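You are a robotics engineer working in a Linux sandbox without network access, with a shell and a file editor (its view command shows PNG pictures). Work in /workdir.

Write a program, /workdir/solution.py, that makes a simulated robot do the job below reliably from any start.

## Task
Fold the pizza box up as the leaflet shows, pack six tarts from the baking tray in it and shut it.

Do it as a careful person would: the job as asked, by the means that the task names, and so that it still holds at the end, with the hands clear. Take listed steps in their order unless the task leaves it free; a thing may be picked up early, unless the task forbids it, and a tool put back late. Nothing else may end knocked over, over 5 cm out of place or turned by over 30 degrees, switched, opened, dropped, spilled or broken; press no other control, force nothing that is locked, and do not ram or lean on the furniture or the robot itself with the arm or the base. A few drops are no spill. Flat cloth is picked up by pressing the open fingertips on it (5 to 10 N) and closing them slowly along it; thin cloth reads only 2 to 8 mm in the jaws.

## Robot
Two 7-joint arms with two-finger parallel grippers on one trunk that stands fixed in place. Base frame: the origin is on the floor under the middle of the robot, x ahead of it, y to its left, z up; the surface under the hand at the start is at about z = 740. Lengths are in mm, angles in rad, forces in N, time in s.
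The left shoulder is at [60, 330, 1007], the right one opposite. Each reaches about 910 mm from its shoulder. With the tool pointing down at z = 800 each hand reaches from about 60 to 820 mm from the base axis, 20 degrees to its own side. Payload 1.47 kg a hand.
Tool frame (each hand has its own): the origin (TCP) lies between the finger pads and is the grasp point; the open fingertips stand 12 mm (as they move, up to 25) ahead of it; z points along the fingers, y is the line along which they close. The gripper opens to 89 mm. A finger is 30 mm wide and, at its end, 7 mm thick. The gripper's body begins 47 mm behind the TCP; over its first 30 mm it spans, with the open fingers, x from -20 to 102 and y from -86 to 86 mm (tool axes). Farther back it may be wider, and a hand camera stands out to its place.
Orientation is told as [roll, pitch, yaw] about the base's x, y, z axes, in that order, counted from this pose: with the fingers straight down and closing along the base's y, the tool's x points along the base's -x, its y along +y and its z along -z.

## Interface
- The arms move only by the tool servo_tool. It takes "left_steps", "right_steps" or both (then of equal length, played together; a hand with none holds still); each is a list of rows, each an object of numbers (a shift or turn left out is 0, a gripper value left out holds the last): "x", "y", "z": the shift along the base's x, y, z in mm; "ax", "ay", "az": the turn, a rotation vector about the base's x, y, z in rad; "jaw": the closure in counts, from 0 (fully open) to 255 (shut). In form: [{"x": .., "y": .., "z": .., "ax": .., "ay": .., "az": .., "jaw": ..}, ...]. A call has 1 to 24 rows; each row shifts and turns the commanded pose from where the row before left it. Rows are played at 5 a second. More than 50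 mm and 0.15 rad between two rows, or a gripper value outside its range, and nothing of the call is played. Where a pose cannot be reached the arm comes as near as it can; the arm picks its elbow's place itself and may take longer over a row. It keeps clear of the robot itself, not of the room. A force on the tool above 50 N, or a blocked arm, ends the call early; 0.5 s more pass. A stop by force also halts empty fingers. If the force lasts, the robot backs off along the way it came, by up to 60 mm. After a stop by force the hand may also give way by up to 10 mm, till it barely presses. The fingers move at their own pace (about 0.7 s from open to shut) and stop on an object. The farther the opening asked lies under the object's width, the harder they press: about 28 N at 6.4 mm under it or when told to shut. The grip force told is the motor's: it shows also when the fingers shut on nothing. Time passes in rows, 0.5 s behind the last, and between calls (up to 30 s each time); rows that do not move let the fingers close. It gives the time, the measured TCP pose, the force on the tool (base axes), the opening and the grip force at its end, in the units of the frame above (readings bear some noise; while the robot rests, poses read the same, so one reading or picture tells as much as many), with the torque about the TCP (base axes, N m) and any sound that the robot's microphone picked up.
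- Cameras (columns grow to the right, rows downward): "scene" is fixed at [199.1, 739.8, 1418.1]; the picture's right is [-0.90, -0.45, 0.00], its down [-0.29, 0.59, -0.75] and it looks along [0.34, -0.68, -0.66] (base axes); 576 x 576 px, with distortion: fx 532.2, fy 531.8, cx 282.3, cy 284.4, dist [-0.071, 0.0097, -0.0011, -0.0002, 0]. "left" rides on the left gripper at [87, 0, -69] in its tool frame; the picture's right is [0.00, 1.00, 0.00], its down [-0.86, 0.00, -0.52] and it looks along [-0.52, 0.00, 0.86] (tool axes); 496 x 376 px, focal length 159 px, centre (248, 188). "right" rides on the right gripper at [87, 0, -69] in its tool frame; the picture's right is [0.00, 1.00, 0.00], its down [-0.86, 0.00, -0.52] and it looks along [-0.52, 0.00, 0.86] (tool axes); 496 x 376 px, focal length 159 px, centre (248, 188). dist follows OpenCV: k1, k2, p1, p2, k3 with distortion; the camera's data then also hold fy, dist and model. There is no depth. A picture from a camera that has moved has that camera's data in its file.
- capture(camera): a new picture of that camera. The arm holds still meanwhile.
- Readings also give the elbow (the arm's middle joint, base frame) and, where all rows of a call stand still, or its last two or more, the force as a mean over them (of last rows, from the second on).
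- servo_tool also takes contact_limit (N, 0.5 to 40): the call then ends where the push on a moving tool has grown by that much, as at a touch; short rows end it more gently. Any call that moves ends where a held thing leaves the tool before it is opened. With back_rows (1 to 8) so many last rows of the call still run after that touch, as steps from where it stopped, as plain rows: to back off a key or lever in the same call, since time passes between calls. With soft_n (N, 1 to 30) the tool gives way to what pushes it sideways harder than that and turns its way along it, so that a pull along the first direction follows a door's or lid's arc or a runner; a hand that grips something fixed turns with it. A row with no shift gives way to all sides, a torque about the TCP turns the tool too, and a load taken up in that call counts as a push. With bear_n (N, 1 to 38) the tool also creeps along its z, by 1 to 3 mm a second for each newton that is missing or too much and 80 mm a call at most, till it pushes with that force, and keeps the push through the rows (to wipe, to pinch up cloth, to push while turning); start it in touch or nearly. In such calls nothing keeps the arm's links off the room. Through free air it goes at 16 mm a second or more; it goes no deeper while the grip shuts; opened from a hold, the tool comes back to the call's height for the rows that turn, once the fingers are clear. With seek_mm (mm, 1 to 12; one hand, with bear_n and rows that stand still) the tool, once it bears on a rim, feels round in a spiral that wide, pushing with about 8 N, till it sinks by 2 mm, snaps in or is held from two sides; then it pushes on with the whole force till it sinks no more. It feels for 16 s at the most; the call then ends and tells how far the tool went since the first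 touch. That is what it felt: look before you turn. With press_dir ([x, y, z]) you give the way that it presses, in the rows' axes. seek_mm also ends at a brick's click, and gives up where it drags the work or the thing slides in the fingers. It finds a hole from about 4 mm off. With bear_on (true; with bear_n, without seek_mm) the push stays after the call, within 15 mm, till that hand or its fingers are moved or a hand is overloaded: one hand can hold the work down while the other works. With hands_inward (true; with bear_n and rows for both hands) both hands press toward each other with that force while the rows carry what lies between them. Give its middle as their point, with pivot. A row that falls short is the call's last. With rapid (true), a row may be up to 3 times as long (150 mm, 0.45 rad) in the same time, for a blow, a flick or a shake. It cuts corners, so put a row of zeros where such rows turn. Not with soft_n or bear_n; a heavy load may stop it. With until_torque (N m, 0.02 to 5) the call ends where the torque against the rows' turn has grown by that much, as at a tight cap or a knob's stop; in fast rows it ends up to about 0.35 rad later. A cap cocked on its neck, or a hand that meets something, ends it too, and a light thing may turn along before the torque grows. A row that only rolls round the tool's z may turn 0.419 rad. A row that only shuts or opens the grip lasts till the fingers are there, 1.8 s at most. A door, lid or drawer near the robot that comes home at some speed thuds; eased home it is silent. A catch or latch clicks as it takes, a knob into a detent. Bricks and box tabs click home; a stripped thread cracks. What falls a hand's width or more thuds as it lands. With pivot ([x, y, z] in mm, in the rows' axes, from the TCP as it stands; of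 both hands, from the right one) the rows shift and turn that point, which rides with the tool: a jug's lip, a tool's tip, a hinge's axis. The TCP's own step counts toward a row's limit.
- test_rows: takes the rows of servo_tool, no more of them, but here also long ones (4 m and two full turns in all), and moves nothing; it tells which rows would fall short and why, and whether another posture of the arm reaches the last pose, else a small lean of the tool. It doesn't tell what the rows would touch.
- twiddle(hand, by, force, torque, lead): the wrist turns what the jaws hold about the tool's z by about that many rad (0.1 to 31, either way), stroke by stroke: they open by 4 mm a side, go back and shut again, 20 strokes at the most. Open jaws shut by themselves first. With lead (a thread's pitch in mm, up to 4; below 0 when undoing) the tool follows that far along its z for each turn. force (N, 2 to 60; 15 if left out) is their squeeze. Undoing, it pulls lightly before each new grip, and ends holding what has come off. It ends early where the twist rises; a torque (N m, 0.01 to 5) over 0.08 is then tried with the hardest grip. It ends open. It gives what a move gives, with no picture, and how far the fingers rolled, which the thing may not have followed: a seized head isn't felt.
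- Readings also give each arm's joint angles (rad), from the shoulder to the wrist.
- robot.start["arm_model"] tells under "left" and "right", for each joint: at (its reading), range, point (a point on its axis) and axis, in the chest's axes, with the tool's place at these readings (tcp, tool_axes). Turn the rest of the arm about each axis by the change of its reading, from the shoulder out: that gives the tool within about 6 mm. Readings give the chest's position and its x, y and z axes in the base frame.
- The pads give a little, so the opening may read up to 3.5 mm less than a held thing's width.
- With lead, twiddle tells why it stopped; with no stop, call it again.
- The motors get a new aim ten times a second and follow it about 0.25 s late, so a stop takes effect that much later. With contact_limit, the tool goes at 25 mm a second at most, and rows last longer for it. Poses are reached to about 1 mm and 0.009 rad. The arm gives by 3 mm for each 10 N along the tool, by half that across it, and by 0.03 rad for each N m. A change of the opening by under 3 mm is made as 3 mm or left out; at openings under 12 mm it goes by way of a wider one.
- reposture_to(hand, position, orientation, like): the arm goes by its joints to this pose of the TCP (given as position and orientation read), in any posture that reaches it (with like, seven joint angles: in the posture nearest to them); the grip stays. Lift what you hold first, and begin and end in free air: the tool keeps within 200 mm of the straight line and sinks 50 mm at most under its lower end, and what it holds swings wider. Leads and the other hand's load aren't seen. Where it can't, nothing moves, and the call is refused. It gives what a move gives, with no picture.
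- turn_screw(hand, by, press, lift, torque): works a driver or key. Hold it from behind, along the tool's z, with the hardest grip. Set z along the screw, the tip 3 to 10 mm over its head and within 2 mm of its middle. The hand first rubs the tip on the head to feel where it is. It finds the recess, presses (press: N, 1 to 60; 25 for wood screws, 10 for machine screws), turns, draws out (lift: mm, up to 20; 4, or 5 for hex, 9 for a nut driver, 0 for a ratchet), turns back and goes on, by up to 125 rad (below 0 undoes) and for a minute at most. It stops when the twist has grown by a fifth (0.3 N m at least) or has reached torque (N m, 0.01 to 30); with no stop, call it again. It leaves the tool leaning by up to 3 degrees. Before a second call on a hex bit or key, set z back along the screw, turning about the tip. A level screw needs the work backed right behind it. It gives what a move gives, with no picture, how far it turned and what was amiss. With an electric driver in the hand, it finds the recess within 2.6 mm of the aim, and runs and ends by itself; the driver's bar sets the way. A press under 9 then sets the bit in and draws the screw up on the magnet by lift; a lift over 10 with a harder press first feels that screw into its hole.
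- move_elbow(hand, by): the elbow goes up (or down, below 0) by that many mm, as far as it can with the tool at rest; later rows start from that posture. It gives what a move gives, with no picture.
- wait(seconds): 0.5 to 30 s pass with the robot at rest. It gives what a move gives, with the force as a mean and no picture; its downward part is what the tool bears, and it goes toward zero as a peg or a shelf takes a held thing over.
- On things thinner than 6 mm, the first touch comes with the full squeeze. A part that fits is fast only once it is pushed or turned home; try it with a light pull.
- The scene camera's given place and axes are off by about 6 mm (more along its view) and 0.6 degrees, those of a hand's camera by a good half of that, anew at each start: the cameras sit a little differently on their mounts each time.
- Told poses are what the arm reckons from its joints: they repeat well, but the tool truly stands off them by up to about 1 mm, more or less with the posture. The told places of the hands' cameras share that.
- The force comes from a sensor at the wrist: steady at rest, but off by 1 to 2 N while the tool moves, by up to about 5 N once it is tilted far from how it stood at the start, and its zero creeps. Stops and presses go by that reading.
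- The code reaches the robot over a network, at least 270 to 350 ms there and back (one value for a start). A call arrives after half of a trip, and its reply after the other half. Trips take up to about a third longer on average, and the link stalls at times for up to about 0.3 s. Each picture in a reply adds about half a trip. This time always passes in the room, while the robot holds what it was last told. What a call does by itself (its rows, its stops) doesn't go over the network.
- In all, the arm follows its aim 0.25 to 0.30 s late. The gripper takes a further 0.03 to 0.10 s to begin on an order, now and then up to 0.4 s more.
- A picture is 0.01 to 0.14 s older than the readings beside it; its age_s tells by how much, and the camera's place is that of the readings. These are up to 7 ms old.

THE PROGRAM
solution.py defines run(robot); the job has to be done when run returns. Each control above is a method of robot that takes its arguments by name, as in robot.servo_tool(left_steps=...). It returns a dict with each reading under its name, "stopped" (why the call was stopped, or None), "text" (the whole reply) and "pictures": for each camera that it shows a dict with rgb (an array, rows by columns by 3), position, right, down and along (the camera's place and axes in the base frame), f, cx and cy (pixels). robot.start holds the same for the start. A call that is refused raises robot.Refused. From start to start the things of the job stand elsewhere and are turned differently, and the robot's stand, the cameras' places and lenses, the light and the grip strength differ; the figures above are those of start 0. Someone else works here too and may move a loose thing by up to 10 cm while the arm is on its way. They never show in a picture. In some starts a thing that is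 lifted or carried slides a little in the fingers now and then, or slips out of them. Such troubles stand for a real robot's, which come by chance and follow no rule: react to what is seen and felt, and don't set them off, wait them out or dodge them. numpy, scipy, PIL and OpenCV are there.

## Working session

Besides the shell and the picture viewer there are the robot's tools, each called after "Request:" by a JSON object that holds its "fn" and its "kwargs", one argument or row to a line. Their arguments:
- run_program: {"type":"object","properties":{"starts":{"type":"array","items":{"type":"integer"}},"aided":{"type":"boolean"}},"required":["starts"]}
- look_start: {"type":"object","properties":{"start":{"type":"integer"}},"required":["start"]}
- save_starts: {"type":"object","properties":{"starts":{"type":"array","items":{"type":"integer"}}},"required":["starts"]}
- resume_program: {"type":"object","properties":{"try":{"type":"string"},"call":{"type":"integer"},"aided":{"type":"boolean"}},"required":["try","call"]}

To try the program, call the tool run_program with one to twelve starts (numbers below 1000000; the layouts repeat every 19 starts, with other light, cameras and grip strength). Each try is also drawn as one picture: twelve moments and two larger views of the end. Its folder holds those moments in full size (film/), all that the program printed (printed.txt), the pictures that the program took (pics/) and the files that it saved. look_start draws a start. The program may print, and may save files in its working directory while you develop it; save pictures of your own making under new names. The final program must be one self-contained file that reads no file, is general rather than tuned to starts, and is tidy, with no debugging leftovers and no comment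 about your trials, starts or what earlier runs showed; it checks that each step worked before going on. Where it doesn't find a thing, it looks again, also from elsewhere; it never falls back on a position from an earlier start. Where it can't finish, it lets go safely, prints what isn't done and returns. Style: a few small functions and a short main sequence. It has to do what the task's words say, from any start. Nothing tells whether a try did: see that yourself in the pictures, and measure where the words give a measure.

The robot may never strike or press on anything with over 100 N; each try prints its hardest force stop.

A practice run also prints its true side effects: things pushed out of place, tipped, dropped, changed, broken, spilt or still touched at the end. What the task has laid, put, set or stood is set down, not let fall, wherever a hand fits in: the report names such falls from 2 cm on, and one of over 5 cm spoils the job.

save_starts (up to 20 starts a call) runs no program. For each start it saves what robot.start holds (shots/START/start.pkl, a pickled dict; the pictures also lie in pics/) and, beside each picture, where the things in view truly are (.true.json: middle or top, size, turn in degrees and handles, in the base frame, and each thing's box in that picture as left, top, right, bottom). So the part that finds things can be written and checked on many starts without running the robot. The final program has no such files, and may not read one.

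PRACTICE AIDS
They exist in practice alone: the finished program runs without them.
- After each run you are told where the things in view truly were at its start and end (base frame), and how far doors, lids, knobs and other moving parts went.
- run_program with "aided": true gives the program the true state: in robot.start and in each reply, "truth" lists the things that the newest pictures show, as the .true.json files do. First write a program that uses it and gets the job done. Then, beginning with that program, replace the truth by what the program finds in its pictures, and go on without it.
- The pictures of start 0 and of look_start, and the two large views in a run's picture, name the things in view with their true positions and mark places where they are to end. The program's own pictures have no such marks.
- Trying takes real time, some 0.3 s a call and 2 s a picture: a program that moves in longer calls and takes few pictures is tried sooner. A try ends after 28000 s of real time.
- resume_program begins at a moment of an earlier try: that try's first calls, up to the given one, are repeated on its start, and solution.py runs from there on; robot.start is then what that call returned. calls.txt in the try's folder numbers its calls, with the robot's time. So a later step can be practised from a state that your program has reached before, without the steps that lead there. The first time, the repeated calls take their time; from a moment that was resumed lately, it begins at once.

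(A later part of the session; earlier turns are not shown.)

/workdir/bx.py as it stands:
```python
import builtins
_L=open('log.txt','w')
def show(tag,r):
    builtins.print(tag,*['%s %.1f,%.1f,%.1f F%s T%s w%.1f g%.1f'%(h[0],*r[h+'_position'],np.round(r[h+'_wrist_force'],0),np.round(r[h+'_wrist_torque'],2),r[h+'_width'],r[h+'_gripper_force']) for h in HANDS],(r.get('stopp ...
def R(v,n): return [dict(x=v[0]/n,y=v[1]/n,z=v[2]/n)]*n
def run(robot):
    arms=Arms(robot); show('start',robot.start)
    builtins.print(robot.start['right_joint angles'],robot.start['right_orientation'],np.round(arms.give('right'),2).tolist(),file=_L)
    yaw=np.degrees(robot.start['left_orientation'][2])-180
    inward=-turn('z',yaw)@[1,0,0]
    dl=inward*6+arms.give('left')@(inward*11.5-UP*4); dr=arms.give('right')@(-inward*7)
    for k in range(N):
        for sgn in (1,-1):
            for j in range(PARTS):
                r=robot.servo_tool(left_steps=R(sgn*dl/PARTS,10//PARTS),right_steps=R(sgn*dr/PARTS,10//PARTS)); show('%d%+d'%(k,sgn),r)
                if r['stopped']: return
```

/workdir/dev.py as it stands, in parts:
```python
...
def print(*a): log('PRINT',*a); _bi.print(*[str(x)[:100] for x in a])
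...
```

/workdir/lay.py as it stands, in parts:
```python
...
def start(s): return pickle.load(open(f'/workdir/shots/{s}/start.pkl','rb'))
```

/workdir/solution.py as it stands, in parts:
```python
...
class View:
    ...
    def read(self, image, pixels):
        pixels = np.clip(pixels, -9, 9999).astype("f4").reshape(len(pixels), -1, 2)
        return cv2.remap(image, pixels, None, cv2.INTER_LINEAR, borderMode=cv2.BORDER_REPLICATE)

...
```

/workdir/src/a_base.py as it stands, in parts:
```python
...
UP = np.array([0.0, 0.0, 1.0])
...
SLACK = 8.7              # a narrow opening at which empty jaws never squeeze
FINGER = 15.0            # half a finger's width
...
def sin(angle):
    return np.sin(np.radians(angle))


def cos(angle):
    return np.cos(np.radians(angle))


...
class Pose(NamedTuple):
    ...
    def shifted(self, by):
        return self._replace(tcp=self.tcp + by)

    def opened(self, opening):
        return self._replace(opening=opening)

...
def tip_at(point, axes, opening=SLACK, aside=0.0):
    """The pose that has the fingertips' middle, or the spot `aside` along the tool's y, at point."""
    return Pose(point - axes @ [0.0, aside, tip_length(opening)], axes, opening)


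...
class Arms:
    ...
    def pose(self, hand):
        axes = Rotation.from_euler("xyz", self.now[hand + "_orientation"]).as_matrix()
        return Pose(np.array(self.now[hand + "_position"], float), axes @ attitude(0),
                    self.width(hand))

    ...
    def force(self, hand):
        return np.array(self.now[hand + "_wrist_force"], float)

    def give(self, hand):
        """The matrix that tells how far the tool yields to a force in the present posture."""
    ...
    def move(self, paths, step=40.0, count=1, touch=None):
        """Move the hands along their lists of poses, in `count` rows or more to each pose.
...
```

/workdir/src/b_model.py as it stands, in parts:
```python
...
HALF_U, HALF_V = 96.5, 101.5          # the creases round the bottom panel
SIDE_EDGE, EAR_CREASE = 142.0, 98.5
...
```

```bash
cd /workdir && cat src/*.py > solution.py; cat runs/119*/log.txt | tr -s ' '
```

```text
start l 663.7,132.7,765.3 F[ 2. -1. 2.] T[ 0.04 -0.01 -0.01] w9.1 g0.0 r 506.6,109.6,768.9 F[-1. 1. 29.] T[ 0.24 -0.04 0.04] w8.0 g0.1 
[0.541, 0.648, 0.199, 1.897, 1.726, 0.375, -2.33] [0.024, 0.819, -1.749] [[0.98, -0.43, 0.31], [-0.43, 0.92, 0.29], [0.31, 0.29, 0.86]]
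0+1 l 656.7,134.5,765.4 F[ 8. -2. 9.] T[ 0.09 -0.02 -0.03] w9.1 g0.0 r 508.0,109.3,769.0 F[-4. 4. 26.] T[0.32 0.16 0.06] w8.4 g0.6 
0-1 l 662.6,132.9,765.2 F[-3. 1. 4.] T[0.02 0.02 0.01] w9.1 g0.1 r 507.3,109.2,768.8 F[ 1. 1. 28.] T[0.24 0.03 0.02] w8.0 g0.1 
1+1 l 656.9,134.4,765.4 F[ 6. -2. 10.] T[ 0.05 -0.02 -0.04] w9.1 g0.0 r 508.2,109.3,769.1 F[-4. 4. 26.] T[0.32 0.17 0.03] w8.4 g0.8 
1-1 l 662.3,132.7,765.2 F[-3. 1. 5.] T[0.01 0.01 0.01] w9.1 g0.0 r 507.3,109.0,768.9 F[ 0. 1. 28.] T[0.24 0.03 0.03] w8.0 g0.1 
2+1 l 657.2,134.2,765.2 F[ 7. -1. 10.] T[ 0.04 -0.01 -0.03] w9.1 g0.0 r 508.0,109.1,769.1 F[-5. 4. 26.] T[0.29 0.16 0.01] w8.4 g0.6 
2-1 l 662.0,133.0,765.2 F[-3. 0. 5.] T[0.05 0.04 0.02] w9.1 g0.0 r 507.6,109.3,769.0 F[ 0. 1. 28.] T[0.24 0.01 0. ] w8.0 g0.0 
3+1 l 656.8,134.1,765.3 F[ 7. -1. 10.] T[ 0.05 -0.01 -0.04] w9.1 g0.0 r 508.0,109.1,768.9 F[-5. 4. 26.] T[0.32 0.16 0. ] w8.4 g1.1 
3-1 l 662.9,133.2,765.3 F[-2. 0. 4.] T[0.06 0.02 0.02] w9.1 g0.0 r 507.2,109.0,768.8 F[ 0. 1. 28.] T[ 0.23 -0.01 -0.02] w8.0 g0.1 
4+1 l 656.7,133.9,765.4 F[ 8. -1. 10.] T[ 0.06 -0.01 -0.03] w9.1 g0.0 r 508.1,109.3,768.8 F[-5. 4. 26.] T[0.32 0.16 0. ] w8.4 g0.9 
4-1 l 662.7,132.7,765.2 F[-3. 1. 5.] T[0.05 0.03 0.02] w9.1 g0.0 r 507.7,109.0,768.8 F[ 0. 1. 28.] T[0.24 0.02 0. ] w8.0 g0.0 
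5+1 l 656.9,134.2,765.2 F[ 7. -1. 10.] T[ 0.08 -0.01 -0.05] w9.1 g0.1 r 508.2,108.8,768.9 F[-5. 4. 26.] T[0.35 0.16 0.02] w8.4 g0.3 
5-1 l 662.4,133.0,765.1 F[-4. 1. 7.] T[0.08 0.05 0.03] w9.1 g0.1 r 507.6,109.1,768.8 F[ 0. 1. 28.] T[ 0.21 0.01 -0.02] w8.0 g0.0 
```

```bash
cd /workdir && python3 - <<'E'
s=open('bx.py').read()
s=s[:s.index("    dl=inward")]+'''    for push,brace,extra in CASES:
        dl=inward*extra+arms.give('left')@(inward*push-UP*4); dr=arms.give('right')@(-inward*brace)
        for sgn in (1,-1):
            r=robot.servo_tool(left_steps=R(sgn*dl,10),right_steps=R(sgn*dr,10))
            if sgn>0 or r['stopped']: show('%s%+d'%((push,brace,extra),sgn),r)
            if r['stopped']: return
'''
open('bx.py','w').write(s)
E
cat src/a_base.py bx.py > solution.py; echo "CASES=[(11.5,7,8),(11.5,7,10),(11.5,7,12),(11.5,9,12),(11.5,11,12),(14,11,12),(16,11,12),(16,11,14),(16,13,16),(16,13,18)]" >> solution.py
```

```text
(no output)
```

Request:
{"fn": "resume_program", "kwargs": {
  "try": "110_start240017",
  "call": 69
}}

```text
start 240017: the program ran to its end; ended at 214 s after 20 calls; force stops 0; side effects: pizza box is still touched; picture: runs/120_start240017/film.png
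truly, at the start (base frame, mm): pizza box middle [586.0, 153.0, 741.0], turned 3.0 degrees; tart middle [707.0, -206.0, 754.0], turned 12.0 degrees; pizza box inside top [586.0, 155.0, 743.0], turned 3.0 degrees; tart middle [628.0, -118.0, 754.0], turned -159.0 degrees; tart middle [711.0, -123.0, 754.0], turned -45.0 degrees; tart middle [623.0, -201.0, 754.0], turned -102.0 degrees; tart middle [539.0, -196.0, 754.0], turned 144.0 degrees; tart middle [544.0, -113.0, 754.0], turned 87.0 degrees; pizza box left side middle [467.0, 147.0, 741.0], turned to 0.0 degrees (shut 90.0, open 0.0); pizza box left front ear middle [473.0, 21.0, 741.0], turned to -0.0 degrees (shut 90.0, open 0.0); pizza box front wall middle [592.0, 29.0, 741.0], turned to -0.0 degrees (shut 90.0, open 0.0); pizza box wall top middle [593.0, 3.0, 741.0], turned to 0.0 degrees (shut 90.0, open 0.0); pizza box inner wall middle [594.0, -22.0, 741.0], turned to 0.0 degrees (shut 90.0, open 0.0); pizza box left back ear middle [461.0, 271.0, 741.0], turned to 0.0 degrees (shut 90.0, open 0.0); pizza box back wall middle [580.0, 277.0, 741.0], turned to -0.0 degrees (shut 90.0, open 0.0); baking tray middle [625.0, -159.0, 744.0], turned 87.0 degrees
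truly, at the end (base frame, mm): pizza box middle [500.0, 165.0, 741.0], turned -10.0 degrees; tart middle [707.0, -206.0, 754.0], turned 12.0 degrees; pizza box inside top [501.0, 167.0, 743.0], turned -10.0 degrees; tart middle [628.0, -118.0, 754.0], turned -159.0 degrees; tart middle [711.0, -123.0, 754.0], turned -45.0 degrees; tart middle [623.0, -201.0, 754.0], turned -102.0 degrees; tart middle [544.0, -113.0, 754.0], turned 87.0 degrees; pizza box right side middle [618.0, 144.0, 741.0], turned to 0.0 degrees (shut 90.0, open 0.0); pizza box front wall middle [478.0, 43.0, 742.0], turned to 0.1 degrees (shut 90.0, open 0.0); pizza box wall top middle [474.0, 17.0, 742.0], turned to 0.0 degrees (shut 90.0, open 0.0); pizza box left side middle [406.0, 182.0, 764.0], turned to 91.2 degrees (shut 90.0, open 0.0); pizza box inner wall middle [469.0, -8.0, 742.0], turned to -0.0 degrees (shut 90.0, open 0.0); pizza box right front ear middle [595.0, 20.0, 742.0], turned to 0.1 degrees (shut 90.0, open 0.0); pizza box right back ear middle [639.0, 266.0, 742.0], turned to 0.2 degrees (shut 90.0, open 0.0); pizza box left front ear middle [371.0, 63.0, 764.0], turned to -28.3 degrees (shut 90.0, open 0.0); pizza box back wall middle [522.0, 288.0, 741.0], turned to 0.0 degrees (shut 90.0, open 0.0)
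truly, parts that move: pizza box left side turns from 90 (shut) to 0 (open) degrees: 0 at the start, 0 to 91.3 on the way, 91.2 at the end; pizza box left front ear turns from 90 (shut) to 0 (open) degrees: -0 at the start, -28.4 to -0 on the way, -28.3 at the end; pizza box front wall turns from 90 (shut) to 0 (open) degrees: -0 at the start, -0 to 0.1 on the way, 0.1 at the end; pizza box wall top turns from 90 (shut) to 0 (open) degrees: 0 at the start, 0 to 0 on the way, 0 at the end; pizza box inner wall turns from 90 (shut) to 0 (open) degrees: 0 at the start, 0 to 0 on the way, -0 at the end; pizza box left back ear turns from 90 (shut) to 0 (open) degrees: 0 at the start, 0 to 0 on the way, 0 at the end; pizza box back wall turns from 90 (shut) to 0 (open) degrees: -0 at the start, -0 to 0.1 on the way, 0 at the end; pizza box right side turns from 90 (shut) to 0 (open) degrees: 0.1 at the start, 0 to 0.1 on the way, 0 at the end
```

```bash
cd /workdir && cat runs/120*/log.txt | tr -s ' '; cat src/a_base.py bx.py > solution.py; echo "CASES=[]" >> solution.py
```

```text
start l 663.7,132.7,765.3 F[ 2. -1. 2.] T[ 0.04 -0.01 -0.01] w9.1 g0.0 r 506.6,109.6,768.9 F[-1. 1. 29.] T[ 0.24 -0.04 0.04] w8.0 g0.1 
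[0.541, 0.648, 0.199, 1.897, 1.726, 0.375, -2.33] [0.024, 0.819, -1.749] [[0.98, -0.43, 0.31], [-0.43, 0.92, 0.29], [0.31, 0.29, 0.86]]
(11.5, 7, 8)+1 l 656.6,134.9,765.5 F[12. -3. 8.] T[ 0.01 -0.16 0.02] w9.1 g0.0 r 508.0,109.3,769.0 F[-5. 4. 26.] T[0.32 0.15 0.05] w8.4 g0.6 
(11.5, 7, 10)+1 l 656.4,134.8,765.6 F[16. -4. 6.] T[-0.01 -0.28 0.04] w9.1 g0.0 r 508.2,109.3,769.1 F[-5. 4. 27.] T[0.31 0.18 0.04] w8.4 g0.9 
(11.5, 7, 12)+1 l 655.5,135.2,765.5 F[18. -4. 6.] T[-0.06 -0.35 0.07] w9.1 g0.0 r 507.5,108.8,768.9 F[-6. 3. 28.] T[0.27 0.2 0.08] w8.7 g0.9 
(11.5, 9, 12)+1 l 655.5,134.7,765.6 F[17. -4. 7.] T[-0.05 -0.27 0.07] w9.1 g0.1 r 507.5,108.8,768.9 F[-9. 3. 28.] T[0.32 0.3 0.06] w9.1 g2.1 
(11.5, 11, 12)+1 l 655.3,134.9,765.5 F[16. -4. 7.] T[-0.03 -0.27 0.07] w9.1 g0.1 r 508.0,109.0,768.8 F[-11. 5. 27.] T[0.33 0.35 0.04] w9.7 g4.0 
(14, 11, 12)+1 l 655.3,135.1,765.6 F[19. -4. 8.] T[-0.02 -0.33 0.08] w9.1 g0.1 r 508.2,108.8,768.9 F[-10. 5. 27.] T[0.38 0.35 0.05] w9.7 g3.8 
(16, 11, 12)+1 l 655.4,134.9,765.6 F[19. -4. 9.] T[-0.04 -0.29 0.06] w9.1 g0.0 r 508.2,108.7,768.7 F[-11. 5. 27.] T[0.33 0.35 0.05] w9.7 g3.9 
(16, 11, 14)+1 l 655.1,135.1,765.9 F[23. -4. 7.] T[-0.06 -0.47 0.07] w9.1 g0.0 r 508.2,108.6,768.7 F[-11. 5. 27.] T[0.33 0.39 0.11] w9.7 g4.3 
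(16, 13, 16)+1 l 653.9,135.3,765.7 F[26. -5. 5.] T[-0.07 -0.5 0.12] w9.1 g0.1 r 508.1,108.4,768.8 F[-14. 5. 28.] T[0.31 0.45 0.13] w10.4 g5.2 
(16, 13, 18)+1 l 652.6,136.0,765.9 F[27. -5. 5.] T[-0.08 -0.55 0.14] w9.1 g0.1 r 507.6,108.3,768.8 F[-15. 3. 29.] T[0.29 0.53 0.16] w10.4 g6.2 
```

Request:
{"fn": "resume_program", "kwargs": {
  "try": "110_start240017",
  "call": 70
}}

```text
start 240017: the program ran to its end; ended at 159 s after 0 calls; force stops 0; side effects: pizza box is still touched; pizza box right side is still touched; picture: runs/121_start240017/film.png
truly, at the start (base frame, mm): pizza box middle [586.0, 153.0, 741.0], turned 3.0 degrees; tart middle [707.0, -206.0, 754.0], turned 12.0 degrees; pizza box inside top [586.0, 155.0, 743.0], turned 3.0 degrees; tart middle [628.0, -118.0, 754.0], turned -159.0 degrees; tart middle [711.0, -123.0, 754.0], turned -45.0 degrees; tart middle [623.0, -201.0, 754.0], turned -102.0 degrees; tart middle [539.0, -196.0, 754.0], turned 144.0 degrees; tart middle [544.0, -113.0, 754.0], turned 87.0 degrees; pizza box left side middle [467.0, 147.0, 741.0], turned to 0.0 degrees (shut 90.0, open 0.0); pizza box left front ear middle [473.0, 21.0, 741.0], turned to -0.0 degrees (shut 90.0, open 0.0); pizza box front wall middle [592.0, 29.0, 741.0], turned to -0.0 degrees (shut 90.0, open 0.0); pizza box wall top middle [593.0, 3.0, 741.0], turned to 0.0 degrees (shut 90.0, open 0.0); pizza box inner wall middle [594.0, -22.0, 741.0], turned to 0.0 degrees (shut 90.0, open 0.0); pizza box left back ear middle [461.0, 271.0, 741.0], turned to 0.0 degrees (shut 90.0, open 0.0); pizza box back wall middle [580.0, 277.0, 741.0], turned to -0.0 degrees (shut 90.0, open 0.0); baking tray middle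 [625.0, -159.0, 744.0], turned 87.0 degrees
truly, at the end (base frame, mm): pizza box middle [504.0, 166.0, 741.0], turned -11.0 degrees; tart middle [707.0, -206.0, 754.0], turned 12.0 degrees; pizza box inside top [504.0, 167.0, 743.0], turned -11.0 degrees; tart middle [628.0, -118.0, 754.0], turned -159.0 degrees; tart middle [711.0, -123.0, 754.0], turned -45.0 degrees; tart middle [623.0, -201.0, 754.0], turned -102.0 degrees; tart middle [544.0, -113.0, 754.0], turned 87.0 degrees; pizza box right side middle [621.0, 142.0, 741.0], turned to 0.0 degrees (shut 90.0, open 0.0); pizza box front wall middle [479.0, 44.0, 742.0], turned to 0.1 degrees (shut 90.0, open 0.0); pizza box wall top middle [474.0, 19.0, 742.0], turned to 0.0 degrees (shut 90.0, open 0.0); pizza box left side middle [410.0, 185.0, 764.0], turned to 91.2 degrees (shut 90.0, open 0.0); pizza box inner wall middle [469.0, -6.0, 742.0], turned to 0.0 degrees (shut 90.0, open 0.0); pizza box right front ear middle [596.0, 18.0, 742.0], turned to 0.1 degrees (shut 90.0, open 0.0); pizza box right back ear middle [644.0, 264.0, 742.0], turned to 0.2 degrees (shut 90.0, open 0.0); pizza box left front ear middle [372.0, 66.0, 764.0], turned to -28.4 degrees (shut 90.0, open 0.0); pizza box back wall middle [528.0, 288.0, 742.0], turned to 0.1 degrees (shut 90.0, open 0.0)
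truly, parts that move: pizza box left side turns from 90 (shut) to 0 (open) degrees: 0 at the start, 0 to 91.3 on the way, 91.2 at the end; pizza box left front ear turns from 90 (shut) to 0 (open) degrees: -0 at the start, -28.4 to -0 on the way, -28.4 at the end; pizza box front wall turns from 90 (shut) to 0 (open) degrees: -0 at the start, -0 to 0.1 on the way, 0.1 at the end; pizza box wall top turns from 90 (shut) to 0 (open) degrees: 0 at the start, 0 to 0 on the way, 0 at the end; pizza box inner wall turns from 90 (shut) to 0 (open) degrees: 0 at the start, 0 to 0 on the way, 0 at the end; pizza box left back ear turns from 90 (shut) to 0 (open) degrees: 0 at the start, 0 to 0 on the way, 0 at the end; pizza box back wall turns from 90 (shut) to 0 (open) degrees: -0 at the start, -0 to 0.1 on the way, 0.1 at the end; pizza box right side turns from 90 (shut) to 0 (open) degrees: 0.1 at the start, 0 to 0.1 on the way, 0 at the end
```

```bash
cd /workdir && cat src/*.py > solution.py; cat runs/121*/log.txt | tr -s ' '
```

```text
start l 656.7,134.3,765.4 F[ 8. -2. 9.] T[ 0.09 -0.02 -0.03] w9.1 g0.0 r 508.2,109.1,769.0 F[-4. 4. 26.] T[0.32 0.16 0.06] w8.4 g1.0 
```

```bash
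cd /workdir && python3 - <<'E'
s=open('bx.py').read()
s=s[:s.index("    for push,brace")]+'''    axes=arms.pose('left').axes; length=SIDE_EDGE-HALF_U; push,lift=16.5,6.4
    arms.aim['left']=arms.pose('left').opened(SLACK).shifted(-arms.give('left')@(arms.force('left')-[1,-1,0]))
    arms.aim['right']=arms.pose('right').opened(SLACK)
    crease = arms.pose("left").opened(SLACK).tip + inward * (length + FINGER)
    def at(distance, height, force=np.zeros(3)):
        point = crease - inward * (distance + FINGER) + UP * height
        return tip_at(point + arms.give("left") @ force, axes)
    path = [at(length, 0, inward * push - UP * 3)]
    for angle in np.r_[0:20:3, 22:51:4]:
        along, normal = inward * cos(angle) - UP * sin(angle), inward * sin(angle) + UP * cos(angle)
        path.append(at(length * cos(angle), length * sin(angle), push * along + lift * min(1, angle / 15) * normal))
    br=arms.aim['right'].shifted(arms.give('right')@(-inward*4))
    for i in range(0,len(path),CH):
        try: arms.move({'left':path[i:i+CH],'right':[br]*len(path[i:i+CH])})
        except Trouble: show(i,arms.now); return
        show(i,arms.now)
'''
open('bx.py','w').write(s)
E
cat src/a_base.py src/b_model.py bx.py > solution.py; echo "CH=1" >> solution.py
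```

```text
(no output)
```

Request:
{"fn": "resume_program", "kwargs": {
  "try": "110_start240017",
  "call": 70
}}

```text
start 240017: the program ran to its end; ended at 176 s after 16 calls; force stops 0; side effects: pizza box is still touched; pizza box right side is still touched; picture: runs/122_start240017/film.png
truly, at the start (base frame, mm): pizza box middle [586.0, 153.0, 741.0], turned 3.0 degrees; tart middle [707.0, -206.0, 754.0], turned 12.0 degrees; pizza box inside top [586.0, 155.0, 743.0], turned 3.0 degrees; tart middle [628.0, -118.0, 754.0], turned -159.0 degrees; tart middle [711.0, -123.0, 754.0], turned -45.0 degrees; tart middle [623.0, -201.0, 754.0], turned -102.0 degrees; tart middle [539.0, -196.0, 754.0], turned 144.0 degrees; tart middle [544.0, -113.0, 754.0], turned 87.0 degrees; pizza box left side middle [467.0, 147.0, 741.0], turned to 0.0 degrees (shut 90.0, open 0.0); pizza box left front ear middle [473.0, 21.0, 741.0], turned to -0.0 degrees (shut 90.0, open 0.0); pizza box front wall middle [592.0, 29.0, 741.0], turned to -0.0 degrees (shut 90.0, open 0.0); pizza box wall top middle [593.0, 3.0, 741.0], turned to 0.0 degrees (shut 90.0, open 0.0); pizza box inner wall middle [594.0, -22.0, 741.0], turned to 0.0 degrees (shut 90.0, open 0.0); pizza box left back ear middle [461.0, 271.0, 741.0], turned to 0.0 degrees (shut 90.0, open 0.0); pizza box back wall middle [580.0, 277.0, 741.0], turned to -0.0 degrees (shut 90.0, open 0.0); baking tray middle [625.0, -159.0, 744.0], turned 87.0 degrees
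truly, at the end (base frame, mm): pizza box middle [502.0, 166.0, 741.0], turned -11.0 degrees; tart middle [707.0, -206.0, 754.0], turned 12.0 degrees; pizza box inside top [503.0, 167.0, 743.0], turned -11.0 degrees; tart middle [628.0, -118.0, 754.0], turned -159.0 degrees; tart middle [711.0, -123.0, 754.0], turned -45.0 degrees; tart middle [623.0, -201.0, 754.0], turned -102.0 degrees; tart middle [544.0, -113.0, 754.0], turned 87.0 degrees; pizza box right side middle [612.0, 145.0, 758.0], turned to 47.7 degrees (shut 90.0, open 0.0); pizza box front wall middle [479.0, 44.0, 742.0], turned to 0.1 degrees (shut 90.0, open 0.0); pizza box wall top middle [474.0, 18.0, 742.0], turned to 0.0 degrees (shut 90.0, open 0.0); pizza box right front ear middle [588.0, 20.0, 758.0], turned to 0.1 degrees (shut 90.0, open 0.0); pizza box left side middle [408.0, 184.0, 764.0], turned to 91.2 degrees (shut 90.0, open 0.0); pizza box inner wall middle [469.0, -7.0, 742.0], turned to 0.0 degrees (shut 90.0, open 0.0); pizza box right back ear middle [635.0, 266.0, 758.0], turned to 0.2 degrees (shut 90.0, open 0.0); pizza box left front ear middle [371.0, 65.0, 764.0], turned to -28.4 degrees (shut 90.0, open 0.0); pizza box back wall middle [525.0, 288.0, 741.0], turned to 0.1 degrees (shut 90.0, open 0.0)
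truly, parts that move: pizza box left side turns from 90 (shut) to 0 (open) degrees: 0 at the start, 0 to 91.3 on the way, 91.2 at the end; pizza box left front ear turns from 90 (shut) to 0 (open) degrees: -0 at the start, -28.4 to -0 on the way, -28.4 at the end; pizza box front wall turns from 90 (shut) to 0 (open) degrees: -0 at the start, -0 to 0.1 on the way, 0.1 at the end; pizza box wall top turns from 90 (shut) to 0 (open) degrees: 0 at the start, 0 to 0 on the way, 0 at the end; pizza box inner wall turns from 90 (shut) to 0 (open) degrees: 0 at the start, 0 to 0 on the way, 0 at the end; pizza box left back ear turns from 90 (shut) to 0 (open) degrees: 0 at the start, 0 to 0 on the way, 0 at the end; pizza box back wall turns from 90 (shut) to 0 (open) degrees: -0 at the start, -0 to 0.1 on the way, 0.1 at the end; pizza box right side turns from 90 (shut) to 0 (open) degrees: 0.1 at the start, 0 to 47.7 on the way, 47.7 at the end
```

```bash
cd /workdir && cat src/*.py > solution.py; cat runs/122*/log.txt | tr -s ' '
```

```text
start l 656.7,134.3,765.4 F[ 8. -2. 9.] T[ 0.09 -0.02 -0.03] w9.1 g0.0 r 508.2,109.1,769.0 F[-4. 4. 26.] T[0.32 0.16 0.06] w8.4 g1.0 
[0.534, 0.649, 0.197, 1.894, 1.693, 0.393, -2.3] [0.007, 0.82, -1.754] [[0.98, -0.43, 0.31], [-0.43, 0.92, 0.29], [0.31, 0.29, 0.86]]
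0 l 656.5,134.4,765.5 F[13. -4. 6.] T[ 0.05 -0.2 0.04] w9.1 g0.0 r 508.6,109.2,769.0 F[-9. 6. 26.] T[0.34 0.29 0.05] w9.1 g2.9 
1 l 656.4,134.4,765.6 F[14. -3. 3.] T[-0.03 -0.25 0.06] w9.1 g0.1 r 508.7,109.1,769.0 F[-9. 6. 26.] T[0.36 0.29 0.05] w9.1 g2.9 
2 l 656.4,134.6,766.1 F[16. -4. -1.] T[-0.04 -0.33 0.06] w9.1 g0.1 r 508.7,109.1,768.9 F[-9. 5. 26.] T[0.36 0.29 0.06] w9.1 g2.8 
3 l 656.0,134.8,768.5 F[15. -4. -2.] T[-0.05 -0.37 0.05] w9.1 g0.0 r 508.6,109.1,768.9 F[-9. 6. 26.] T[0.33 0.3 0.08] w9.7 g2.7 
4 l 655.8,134.7,770.8 F[15. -3. -2.] T[-0.09 -0.39 0.03] w9.1 g0.0 r 508.6,109.1,768.9 F[-9. 5. 26.] T[0.36 0.32 0.11] w9.7 g2.9 
5 l 655.4,134.9,772.8 F[15. -3. -2.] T[-0.11 -0.38 0.03] w9.1 g0.0 r 508.5,109.1,768.9 F[-9. 5. 27.] T[0.34 0.31 0.08] w9.7 g3.1 
6 l 655.0,134.9,775.3 F[16. -3. -3.] T[-0.08 -0.43 0.04] w9.1 g0.0 r 508.5,109.1,768.9 F[-9. 5. 27.] T[0.36 0.32 0.12] w9.7 g3.3 
7 l 654.5,135.2,776.2 F[16. -4. -3.] T[-0.08 -0.44 0.04] w9.1 g0.1 r 508.5,109.1,768.9 F[-9. 5. 27.] T[0.33 0.32 0.13] w9.7 g2.5 
8 l 653.6,135.7,778.7 F[17. -3. -2.] T[-0.09 -0.47 0.04] w9.1 g0.1 r 508.2,109.0,768.9 F[-10. 5. 27.] T[0.34 0.33 0.11] w9.7 g3.5 
9 l 652.1,136.0,782.3 F[17. -3. -1.] T[-0.08 -0.4 0.03] w9.1 g0.0 r 508.1,109.0,768.9 F[-10. 5. 27.] T[0.32 0.33 0.11] w9.7 g3.0 
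10 l 650.8,136.3,785.7 F[18. -4. 1.] T[-0.05 -0.36 0.04] w9.1 g0.3 r 508.1,109.0,768.9 F[-10. 5. 27.] T[0.34 0.34 0.12] w9.7 g3.2 
11 l 649.3,136.5,788.4 F[18. -3. 2.] T[-0.08 -0.39 0.03] w9.1 g0.1 r 507.9,108.8,768.8 F[-10. 5. 27.] T[0.33 0.34 0.11] w9.7 g3.5 
12 l 647.6,137.1,791.1 F[18. -4. 4.] T[-0.04 -0.39 0.05] w9.1 g0.2 r 507.9,108.8,768.8 F[-10. 5. 27.] T[0.29 0.34 0.11] w9.7 g3.9 
13 l 645.7,137.6,793.7 F[17. -3. 6.] T[-0.04 -0.31 0.04] w9.1 g0.1 r 507.8,108.8,768.8 F[-10. 4. 28.] T[0.34 0.34 0.11] w9.7 g3.3 
14 l 643.3,137.9,797.0 F[17. -4. 8.] T[-0.02 -0.3 0.04] w9.1 g0.1 r 507.8,108.8,768.8 F[-10. 5. 27.] T[0.32 0.33 0.1 ] w9.7 g3.6 
15 l 641.2,138.3,799.0 F[16. -4. 8.] T[-0.09 -0.25 0.04] w9.1 g0.1 r 507.8,108.8,768.8 F[-10. 5. 27.] T[0.33 0.33 0.09] w9.7 g3.7 
```

```bash
cd /workdir && cat src/a_base.py src/b_model.py bx.py > solution.py; echo "CH=16" >> solution.py
```

```text
(no output)
```

Request:
{"fn": "resume_program", "kwargs": {
  "try": "110_start240017",
  "call": 70
}}

```text
start 240017: the program ran to its end; ended at 164 s after 1 calls; force stops 0; side effects: pizza box is still touched; pizza box right side is still touched; picture: runs/123_start240017/film.png
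truly, at the start (base frame, mm): pizza box middle [586.0, 153.0, 741.0], turned 3.0 degrees; tart middle [707.0, -206.0, 754.0], turned 12.0 degrees; pizza box inside top [586.0, 155.0, 743.0], turned 3.0 degrees; tart middle [628.0, -118.0, 754.0], turned -159.0 degrees; tart middle [711.0, -123.0, 754.0], turned -45.0 degrees; tart middle [623.0, -201.0, 754.0], turned -102.0 degrees; tart middle [539.0, -196.0, 754.0], turned 144.0 degrees; tart middle [544.0, -113.0, 754.0], turned 87.0 degrees; pizza box left side middle [467.0, 147.0, 741.0], turned to 0.0 degrees (shut 90.0, open 0.0); pizza box left front ear middle [473.0, 21.0, 741.0], turned to -0.0 degrees (shut 90.0, open 0.0); pizza box front wall middle [592.0, 29.0, 741.0], turned to -0.0 degrees (shut 90.0, open 0.0); pizza box wall top middle [593.0, 3.0, 741.0], turned to 0.0 degrees (shut 90.0, open 0.0); pizza box inner wall middle [594.0, -22.0, 741.0], turned to 0.0 degrees (shut 90.0, open 0.0); pizza box left back ear middle [461.0, 271.0, 741.0], turned to 0.0 degrees (shut 90.0, open 0.0); pizza box back wall middle [580.0, 277.0, 741.0], turned to -0.0 degrees (shut 90.0, open 0.0); baking tray middle [625.0, -159.0, 744.0], turned 87.0 degrees
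truly, at the end (base frame, mm): pizza box middle [502.0, 166.0, 741.0], turned -11.0 degrees; tart middle [707.0, -206.0, 754.0], turned 12.0 degrees; pizza box inside top [503.0, 167.0, 743.0], turned -11.0 degrees; tart middle [628.0, -118.0, 754.0], turned -159.0 degrees; tart middle [711.0, -123.0, 754.0], turned -45.0 degrees; tart middle [623.0, -201.0, 754.0], turned -102.0 degrees; tart middle [544.0, -113.0, 754.0], turned 87.0 degrees; pizza box right side middle [612.0, 145.0, 758.0], turned to 47.8 degrees (shut 90.0, open 0.0); pizza box front wall middle [479.0, 44.0, 742.0], turned to 0.1 degrees (shut 90.0, open 0.0); pizza box wall top middle [474.0, 18.0, 742.0], turned to 0.0 degrees (shut 90.0, open 0.0); pizza box right front ear middle [588.0, 20.0, 758.0], turned to 0.1 degrees (shut 90.0, open 0.0); pizza box left side middle [408.0, 184.0, 764.0], turned to 91.2 degrees (shut 90.0, open 0.0); pizza box inner wall middle [469.0, -7.0, 742.0], turned to 0.0 degrees (shut 90.0, open 0.0); pizza box right back ear middle [635.0, 266.0, 758.0], turned to 0.2 degrees (shut 90.0, open 0.0); pizza box left front ear middle [372.0, 65.0, 764.0], turned to -28.4 degrees (shut 90.0, open 0.0); pizza box back wall middle [526.0, 288.0, 741.0], turned to 0.1 degrees (shut 90.0, open 0.0)
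truly, parts that move: pizza box left side turns from 90 (shut) to 0 (open) degrees: 0 at the start, 0 to 91.3 on the way, 91.2 at the end; pizza box left front ear turns from 90 (shut) to 0 (open) degrees: -0 at the start, -28.4 to -0 on the way, -28.4 at the end; pizza box front wall turns from 90 (shut) to 0 (open) degrees: -0 at the start, -0 to 0.1 on the way, 0.1 at the end; pizza box wall top turns from 90 (shut) to 0 (open) degrees: 0 at the start, 0 to 0 on the way, 0 at the end; pizza box inner wall turns from 90 (shut) to 0 (open) degrees: 0 at the start, 0 to 0 on the way, 0 at the end; pizza box left back ear turns from 90 (shut) to 0 (open) degrees: 0 at the start, 0 to 0 on the way, 0 at the end; pizza box back wall turns from 90 (shut) to 0 (open) degrees: -0 at the start, -0 to 0.1 on the way, 0.1 at the end; pizza box right side turns from 90 (shut) to 0 (open) degrees: 0.1 at the start, 0 to 47.8 on the way, 47.8 at the end
```

```bash
cd /workdir && cat runs/123*/log.txt | tr -s ' '; cat src/a_base.py src/b_model.py bx.py > solution.py; cat >> solution.py <<'E'
def run(robot):
    show('start',robot.start); builtins.print(robot.start['text'],file=_L,flush=True)
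    robot.capture(camera='left'); robot.capture(camera='scene')
E
```

```text
start l 656.7,134.3,765.4 F[ 8. -2. 9.] T[ 0.09 -0.02 -0.03] w9.1 g0.0 r 508.2,109.1,769.0 F[-4. 4. 26.] T[0.32 0.16 0.06] w8.4 g1.0 
[0.534, 0.649, 0.197, 1.894, 1.693, 0.393, -2.3] [0.007, 0.82, -1.754] [[0.98, -0.43, 0.31], [-0.43, 0.92, 0.29], [0.31, 0.29, 0.86]]
0 l 641.3,138.4,799.1 F[16. -3. 8.] T[-0.03 -0.28 0.05] w9.1 g0.0 r 508.1,108.8,768.9 F[-9. 5. 26.] T[0.36 0.32 0.12] w9.7 g3.8 
```

Request:
{"fn": "resume_program", "kwargs": {
  "try": "110_start240017",
  "call": 71
}}

```text
start 240017: the program ran to its end; ended at 163 s after 2 calls; force stops 1, the hardest at 50 N; side effects: pizza box is still touched; picture: runs/124_start240017/film.png
truly, at the start (base frame, mm): pizza box middle [586.0, 153.0, 741.0], turned 3.0 degrees; tart middle [707.0, -206.0, 754.0], turned 12.0 degrees; pizza box inside top [586.0, 155.0, 743.0], turned 3.0 degrees; tart middle [628.0, -118.0, 754.0], turned -159.0 degrees; tart middle [711.0, -123.0, 754.0], turned -45.0 degrees; tart middle [623.0, -201.0, 754.0], turned -102.0 degrees; tart middle [539.0, -196.0, 754.0], turned 144.0 degrees; tart middle [544.0, -113.0, 754.0], turned 87.0 degrees; pizza box left side middle [467.0, 147.0, 741.0], turned to 0.0 degrees (shut 90.0, open 0.0); pizza box left front ear middle [473.0, 21.0, 741.0], turned to -0.0 degrees (shut 90.0, open 0.0); pizza box front wall middle [592.0, 29.0, 741.0], turned to -0.0 degrees (shut 90.0, open 0.0); pizza box wall top middle [593.0, 3.0, 741.0], turned to 0.0 degrees (shut 90.0, open 0.0); pizza box inner wall middle [594.0, -22.0, 741.0], turned to 0.0 degrees (shut 90.0, open 0.0); pizza box left back ear middle [461.0, 271.0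, 741.0], turned to 0.0 degrees (shut 90.0, open 0.0); pizza box back wall middle [580.0, 277.0, 741.0], turned to -0.0 degrees (shut 90.0, open 0.0); baking tray middle [625.0, -159.0, 744.0], turned 87.0 degrees
truly, at the end (base frame, mm): pizza box middle [499.0, 165.0, 741.0], turned -10.0 degrees; tart middle [707.0, -206.0, 754.0], turned 12.0 degrees; pizza box inside top [500.0, 167.0, 743.0], turned -10.0 degrees; tart middle [628.0, -118.0, 754.0], turned -159.0 degrees; tart middle [711.0, -123.0, 754.0], turned -45.0 degrees; tart middle [623.0, -201.0, 754.0], turned -102.0 degrees; tart middle [544.0, -113.0, 754.0], turned 87.0 degrees; pizza box right side middle [617.0, 145.0, 742.0], turned to 0.2 degrees (shut 90.0, open 0.0); pizza box front wall middle [478.0, 43.0, 742.0], turned to 0.5 degrees (shut 90.0, open 0.0); pizza box wall top middle [473.0, 17.0, 742.0], turned to 0.0 degrees (shut 90.0, open 0.0); pizza box right front ear middle [594.0, 20.0, 742.0], turned to 0.1 degrees (shut 90.0, open 0.0); pizza box inner wall middle [469.0, -8.0, 742.0], turned to 0.0 degrees (shut 90.0, open 0.0); pizza box left side middle [405.0, 182.0, 764.0], turned to 91.1 degrees (shut 90.0, open 0.0); pizza box right back ear middle [638.0, 266.0, 742.0], turned to 0.5 degrees (shut 90.0, open 0.0); pizza box left front ear middle [370.0, 63.0, 764.0], turned to -28.4 degrees (shut 90.0, open 0.0); pizza box back wall middle [521.0, 288.0, 741.0], turned to 0.0 degrees (shut 90.0, open 0.0)
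truly, parts that move: pizza box left side turns from 90 (shut) to 0 (open) degrees: 0 at the start, 0 to 91.3 on the way, 91.1 at the end; pizza box left front ear turns from 90 (shut) to 0 (open) degrees: -0 at the start, -28.4 to -0 on the way, -28.4 at the end; pizza box front wall turns from 90 (shut) to 0 (open) degrees: -0 at the start, -0 to 0.5 on the way, 0.5 at the end; pizza box wall top turns from 90 (shut) to 0 (open) degrees: 0 at the start, 0 to 0 on the way, 0 at the end; pizza box inner wall turns from 90 (shut) to 0 (open) degrees: 0 at the start, 0 to 0 on the way, 0 at the end; pizza box left back ear turns from 90 (shut) to 0 (open) degrees: 0 at the start, 0 to 0 on the way, 0 at the end; pizza box back wall turns from 90 (shut) to 0 (open) degrees: -0 at the start, -0 to 0.1 on the way, 0 at the end; pizza box right side turns from 90 (shut) to 0 (open) degrees: 0.1 at the start, 0 to 0.2 on the way, 0.2 at the end
```

```bash
cd /workdir && cat src/*.py > solution.py; cat runs/124*/log.txt | tr -s ' ' | cut -c1-700
```

```text
start l 653.8,136.2,776.0 F[-0. -0. -0.] T[ 0.01 -0.03 -0.01] w9.1 g0.0 r 509.0,108.3,769.7 F[0. 0. 1.] T[-0.05 0. 0.02] w8.0 g0.1 stopped in row 10 (right hand): the force on the tool passed its limit
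t: 162.2
left_position: [653.8, 136.2, 776.0]
left_orientation: [0.002, 0.023, 2.939]
left_wrist_force: [-0.3, -0.1, -0.5]
left_wrist_torque: [0.01, -0.03, -0.01]
left_width: 9.1
left_gripper_force: 0.0
left_joint angles: [0.562, 0.761, -0.311, 1.555, 0.283, 0.846, -0.056]
left_elbow: [270.0, 216.9, 1184.9]
right_position: [509.0, 108.3, 769.7]
right_orientation: [-0.01, 0.824, -1.761]
right_wrist_force: [0.3, 0.3, 0.9]
right_wrist_torque: [-0.05, 0.0, 0.02]
right_width: 8.0
right_gripper_force: 0.1
right_joint angles: [0.527, 0.648, 0.195, 1.895, 1.672, 0.408, -2.279]
right_elbow: [242.8, -211.0, 1210.2]
left joints allow a turn about the tool's z of: [3.665, -3.491]
right joints allow a turn about the tool's z of: [5.236, -0.698]
chest position: [-0.2, -0.1, 1007.3]
chest axes: [[1.0, 0.0, -0.0001], [0.0, 1.0, -0.0001], [0.0001, 0.0001, 1.0]]
stops so far: 1, the hardest at 50 N
stopped in row 10 (right hand): the force on the tool passed its limit at 50 N (the readings are from after the stop); the commanded pose is now the measured one
```

```bash
cd /workdir && python3 - <<'E'
s=open('bx.py').read()
s=s[:s.index("    for i in range(0,len(path),CH)")]+'''    l0,r0=arms.aim['left'],arms.aim['right']
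    for di,dz,db in CASES:
        P=[p.shifted(inward*di+UP*dz) for p in path[:11]]
        b=r0.shifted(arms.give('right')@(-inward*(4+db)))
        try:
            arms.move({'left':P,'right':[b]*len(P)}); show((di,dz,db),arms.now)
            arms.move({'left':P[::-1]+[l0],'right':[b]*len(P)+[r0]})
        except Trouble: show((di,dz,db),arms.now); return
'''
open('bx2.py','w').write(s)
E
cat src/a_base.py src/b_model.py bx2.py > solution.py; echo "CASES=[(1.5,0,0),(3,0,0),(-2,0,0),(-4,0,0),(0,0,2),(-3,0,3),(4,1,0),(6,0,0),(8,0,0),(3,0,-3),(-6,0,4),(-8,0,6)]" >> solution.py
```

```text
(no output)
```

Request:
{"fn": "resume_program", "kwargs": {
  "try": "110_start240017",
  "call": 70
}}

```text
start 240017: the program ran to its end; ended at 235 s after 24 calls; force stops 0; side effects: pizza box is still touched; pizza box right side is still touched; picture: runs/125_start240017/film.png
truly, at the start (base frame, mm): pizza box middle [586.0, 153.0, 741.0], turned 3.0 degrees; tart middle [707.0, -206.0, 754.0], turned 12.0 degrees; pizza box inside top [586.0, 155.0, 743.0], turned 3.0 degrees; tart middle [628.0, -118.0, 754.0], turned -159.0 degrees; tart middle [711.0, -123.0, 754.0], turned -45.0 degrees; tart middle [623.0, -201.0, 754.0], turned -102.0 degrees; tart middle [539.0, -196.0, 754.0], turned 144.0 degrees; tart middle [544.0, -113.0, 754.0], turned 87.0 degrees; pizza box left side middle [467.0, 147.0, 741.0], turned to 0.0 degrees (shut 90.0, open 0.0); pizza box left front ear middle [473.0, 21.0, 741.0], turned to -0.0 degrees (shut 90.0, open 0.0); pizza box front wall middle [592.0, 29.0, 741.0], turned to -0.0 degrees (shut 90.0, open 0.0); pizza box wall top middle [593.0, 3.0, 741.0], turned to 0.0 degrees (shut 90.0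, open 0.0); pizza box inner wall middle [594.0, -22.0, 741.0], turned to 0.0 degrees (shut 90.0, open 0.0); pizza box left back ear middle [461.0, 271.0, 741.0], turned to 0.0 degrees (shut 90.0, open 0.0); pizza box back wall middle [580.0, 277.0, 741.0], turned to -0.0 degrees (shut 90.0, open 0.0); baking tray middle [625.0, -159.0, 744.0], turned 87.0 degrees
truly, at the end (base frame, mm): pizza box middle [503.0, 163.0, 741.0], turned -9.0 degrees; tart middle [707.0, -206.0, 754.0], turned 12.0 degrees; pizza box inside top [503.0, 164.0, 743.0], turned -9.0 degrees; tart middle [628.0, -118.0, 754.0], turned -159.0 degrees; tart middle [711.0, -123.0, 754.0], turned -45.0 degrees; tart middle [623.0, -201.0, 754.0], turned -102.0 degrees; tart middle [544.0, -113.0, 754.0], turned 87.0 degrees; pizza box right side middle [620.0, 143.0, 746.0], turned to 10.8 degrees (shut 90.0, open 0.0); pizza box front wall middle [483.0, 40.0, 742.0], turned to 0.8 degrees (shut 90.0, open 0.0); pizza box wall top middle [479.0, 14.0, 742.0], turned to 0.0 degrees (shut 90.0, open 0.0); pizza box right front ear middle [600.0, 18.0, 746.0], turned to 0.1 degrees (shut 90.0, open 0.0); pizza box inner wall middle [475.0, -11.0, 742.0], turned to -0.0 degrees (shut 90.0, open 0.0); pizza box left side middle [408.0, 178.0, 764.0], turned to 91.1 degrees (shut 90.0, open 0.0); pizza box right back ear middle [640.0, 265.0, 746.0], turned to 0.2 degrees (shut 90.0, open 0.0); pizza box left front ear middle [375.0, 59.0, 764.0], turned to -28.3 degrees (shut 90.0, open 0.0); pizza box back wall middle [523.0, 285.0, 741.0], turned to 0.0 degrees (shut 90.0, open 0.0)
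truly, parts that move: pizza box left side turns from 90 (shut) to 0 (open) degrees: 0 at the start, 0 to 91.3 on the way, 91.1 at the end; pizza box left front ear turns from 90 (shut) to 0 (open) degrees: -0 at the start, -28.4 to -0 on the way, -28.3 at the end; pizza box front wall turns from 90 (shut) to 0 (open) degrees: -0 at the start, -0 to 0.8 on the way, 0.8 at the end; pizza box wall top turns from 90 (shut) to 0 (open) degrees: 0 at the start, 0 to 0 on the way, 0 at the end; pizza box inner wall turns from 90 (shut) to 0 (open) degrees: 0 at the start, 0 to 0 on the way, -0 at the end; pizza box left back ear turns from 90 (shut) to 0 (open) degrees: 0 at the start, 0 to 0 on the way, 0 at the end; pizza box back wall turns from 90 (shut) to 0 (open) degrees: -0 at the start, -0 to 0.1 on the way, 0 at the end; pizza box right side turns from 90 (shut) to 0 (open) degrees: 0.1 at the start, 0 to 36 on the way, 10.8 at the end
```

```bash
cd /workdir && cat src/*.py > solution.py; cat runs/125*/log.txt | tr -s ' ' | cut -c1-250
```

```text
start l 656.7,134.3,765.4 F[ 8. -2. 9.] T[ 0.09 -0.02 -0.03] w9.1 g0.0 r 508.2,109.1,769.0 F[-4. 4. 26.] T[0.32 0.16 0.06] w8.4 g1.0 
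[0.534, 0.649, 0.197, 1.894, 1.693, 0.393, -2.3] [0.007, 0.82, -1.754] [[0.98, -0.43, 0.31], [-0.43, 0.92, 0.29], [0.31, 0.29, 0.86]]
(1.5, 0, 0) l 650.1,136.7,786.3 F[18. -3. 2.] T[-0.01 -0.43 0.06] w9.1 g0.0 r 508.0,108.8,768.9 F[-10. 5. 27.] T[0.32 0.34 0.11] w9.7 g3.9 
(3, 0, 0) l 649.3,137.1,787.4 F[20. -4. 3.] T[-0.05 -0.44 0.06] w9.1 g0.2 r 507.6,108.9,768.8 F[-10. 5. 27.] T[0.32 0.38 0.12] w9.7 g3.6 
(-2, 0, 0) l 651.0,136.6,783.8 F[14. -2. 0.] T[-0.03 -0.32 0.05] w8.7 g0.1 r 507.5,108.8,768.8 F[-11. 5. 27.] T[0.34 0.38 0.1 ] w9.7 g3.9 
(-4, 0, 0) l 651.6,136.5,782.4 F[13. -2. -0.] T[-0.01 -0.29 0.04] w8.7 g0.0 r 507.5,108.7,768.8 F[-10. 4. 27.] T[0.32 0.35 0.05] w9.7 g4.2 
(0, 0, 2) l 650.1,136.1,784.4 F[16. -3. 1.] T[-0.07 -0.32 0.09] w9.1 g0.0 r 507.9,108.6,768.8 F[-12. 4. 28.] T[0.33 0.41 0.1 ] w10.1 g4.9 
(-3, 0, 3) l 650.7,136.5,783.2 F[14. -3. 0.] T[-0.02 -0.29 0.09] w9.1 g0.1 r 508.2,108.2,768.9 F[-14. 5. 28.] T[0.3 0.46 0.1 ] w10.4 g5.5 
(4, 1, 0) l 647.7,137.0,788.4 F[18. -4. 4.] T[-0.02 -0.38 0.12] w9.1 g0.0 r 507.8,108.3,768.9 F[-10. 4. 27.] T[0.34 0.36 0.09] w9.7 g3.9 
(6, 0, 0) l 646.3,137.5,789.0 F[18. -3. 5.] T[-0.08 -0.38 0.12] w9.1 g0.1 r 507.4,108.1,768.9 F[-12. 3. 28.] T[0.28 0.41 0.11] w10.1 g4.1 
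(8, 0, 0) l 645.0,138.2,790.0 F[19. -4. 6.] T[-0.08 -0.37 0.12] w9.1 g0.1 r 506.9,108.0,768.8 F[-12. 3. 28.] T[0.28 0.42 0.12] w10.1 g4.3 
(3, 0, -3) l 647.2,137.6,786.5 F[16. -2. 3.] T[-0.06 -0.3 0.1 ] w9.1 g0.2 r 506.5,108.0,768.8 F[-10. 1. 30.] T[0.24 0.39 0.11] w9.7 g3.6 
(-6, 0, 4) l 650.4,135.6,779.9 F[ 8. -1. -1.] T[-0.05 -0.16 0.06] w9.1 g0.1 r 511.0,105.8,769.0 F[-11. 4. 26.] T[0.32 0.36 0.1 ] w10.1 g4.5 
(-8, 0, 6) l 651.8,134.4,779.6 F[ 7. -2. -2.] T[-0.02 -0.1 0.06] w9.1 g0.5 r 514.1,103.9,768.9 F[-10. 4. 26.] T[0.31 0.38 0.09] w10.1 g4.5 
```

```bash
cd /workdir && cat src/*.py > solution.py && cmp solution.py clean_v4.py && python3 -m pyflakes solution.py 2>&1 | head; grep -n "open(\|pickle\|truth\|import " solution.py; sed -n '/^def tart_squeezes/,/^def check_box/p' solution.py
```

```text
python3.13: No module named pyflakes
9:import re
10:from contextlib import suppress
11:from dataclasses import dataclass, field, replace
12:from typing import NamedTuple
14:import cv2
15:import numpy as np
16:from scipy.spatial.transform import Rotation
def tart_squeezes(arms):
    """Several readings of the grip force, which flickers on soft pastry; 0 if the opening fits no tart."""
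    for _ in range(4):
        yield arms.squeeze("right") if 38 < arms.width("right") < 54 else 0.0
        arms.wait(0.5)


def holds_tart(arms):
    return any(squeeze > 0.45 for squeeze in tart_squeezes(arms))


def grip_tart(job, around):
    """Shut the jaws no farther than it takes to feel the tart well. True if it is felt."""
    for opening in HOLDING:
        job.source = around.opened(opening)
        job.arms.go("right", job.source, count=6)
        if np.mean(list(tart_squeezes(job.arms))) > 0.95:
            return True
        job.arms.go("right", around, count=3)
    return False


def take_tart(job, tart, axes):
    """Follow a tart down by eye, take it gently and lift it. True if it has come along."""
    arms = job.arms
    for height in (75, 28):
        arms.go("right", *[at_tart(tart, axes, height, AROUND)] * 2, step=30)
        seen = [found for found in find_tarts(job.view("right"), tart, 60) if near(found, [tart], 22)]
        if not seen:
            return False
        tart = seen[0]
    around = at_tart(tart, axes, 0, AROUND)
    if not (arms.go("right", around.shifted(UP * 25), around, step=4, touch=2.5) and grip_tart(job, around)):
        return False
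    arms.go("right", job.source.shifted(UP * CARRIED), step=15)
    if not holds_tart(arms):
        print("A tart has slipped out of the jaws; looking for it.")
        return False
    return True


def set_tart(job, slots, axes):
    """Set the tart down in the first of these slots that is clear."""
    arms = job.arms
    for slot in slots:
        goal = at_tart(job.box.at(*slot), axes, 0, job.source.opening)
        arms.go("right", goal.shifted(UP * CARRIED), goal.shifted(UP * 28), step=25)
        arms.go("right", goal.shifted(UP * -3), step=5, touch=3)
        if arms.pose("right").tcp[2] < goal.tcp[2] + 11 or not holds_tart(arms):
            arms.go("right", arms.aim["right"].opened(LETTING_GO), count=3)
            return
        arms.go("right", goal.shifted(UP * CARRIED), step=15)
    raise Trouble("there is no room for a tart")


def check_box(job):
```

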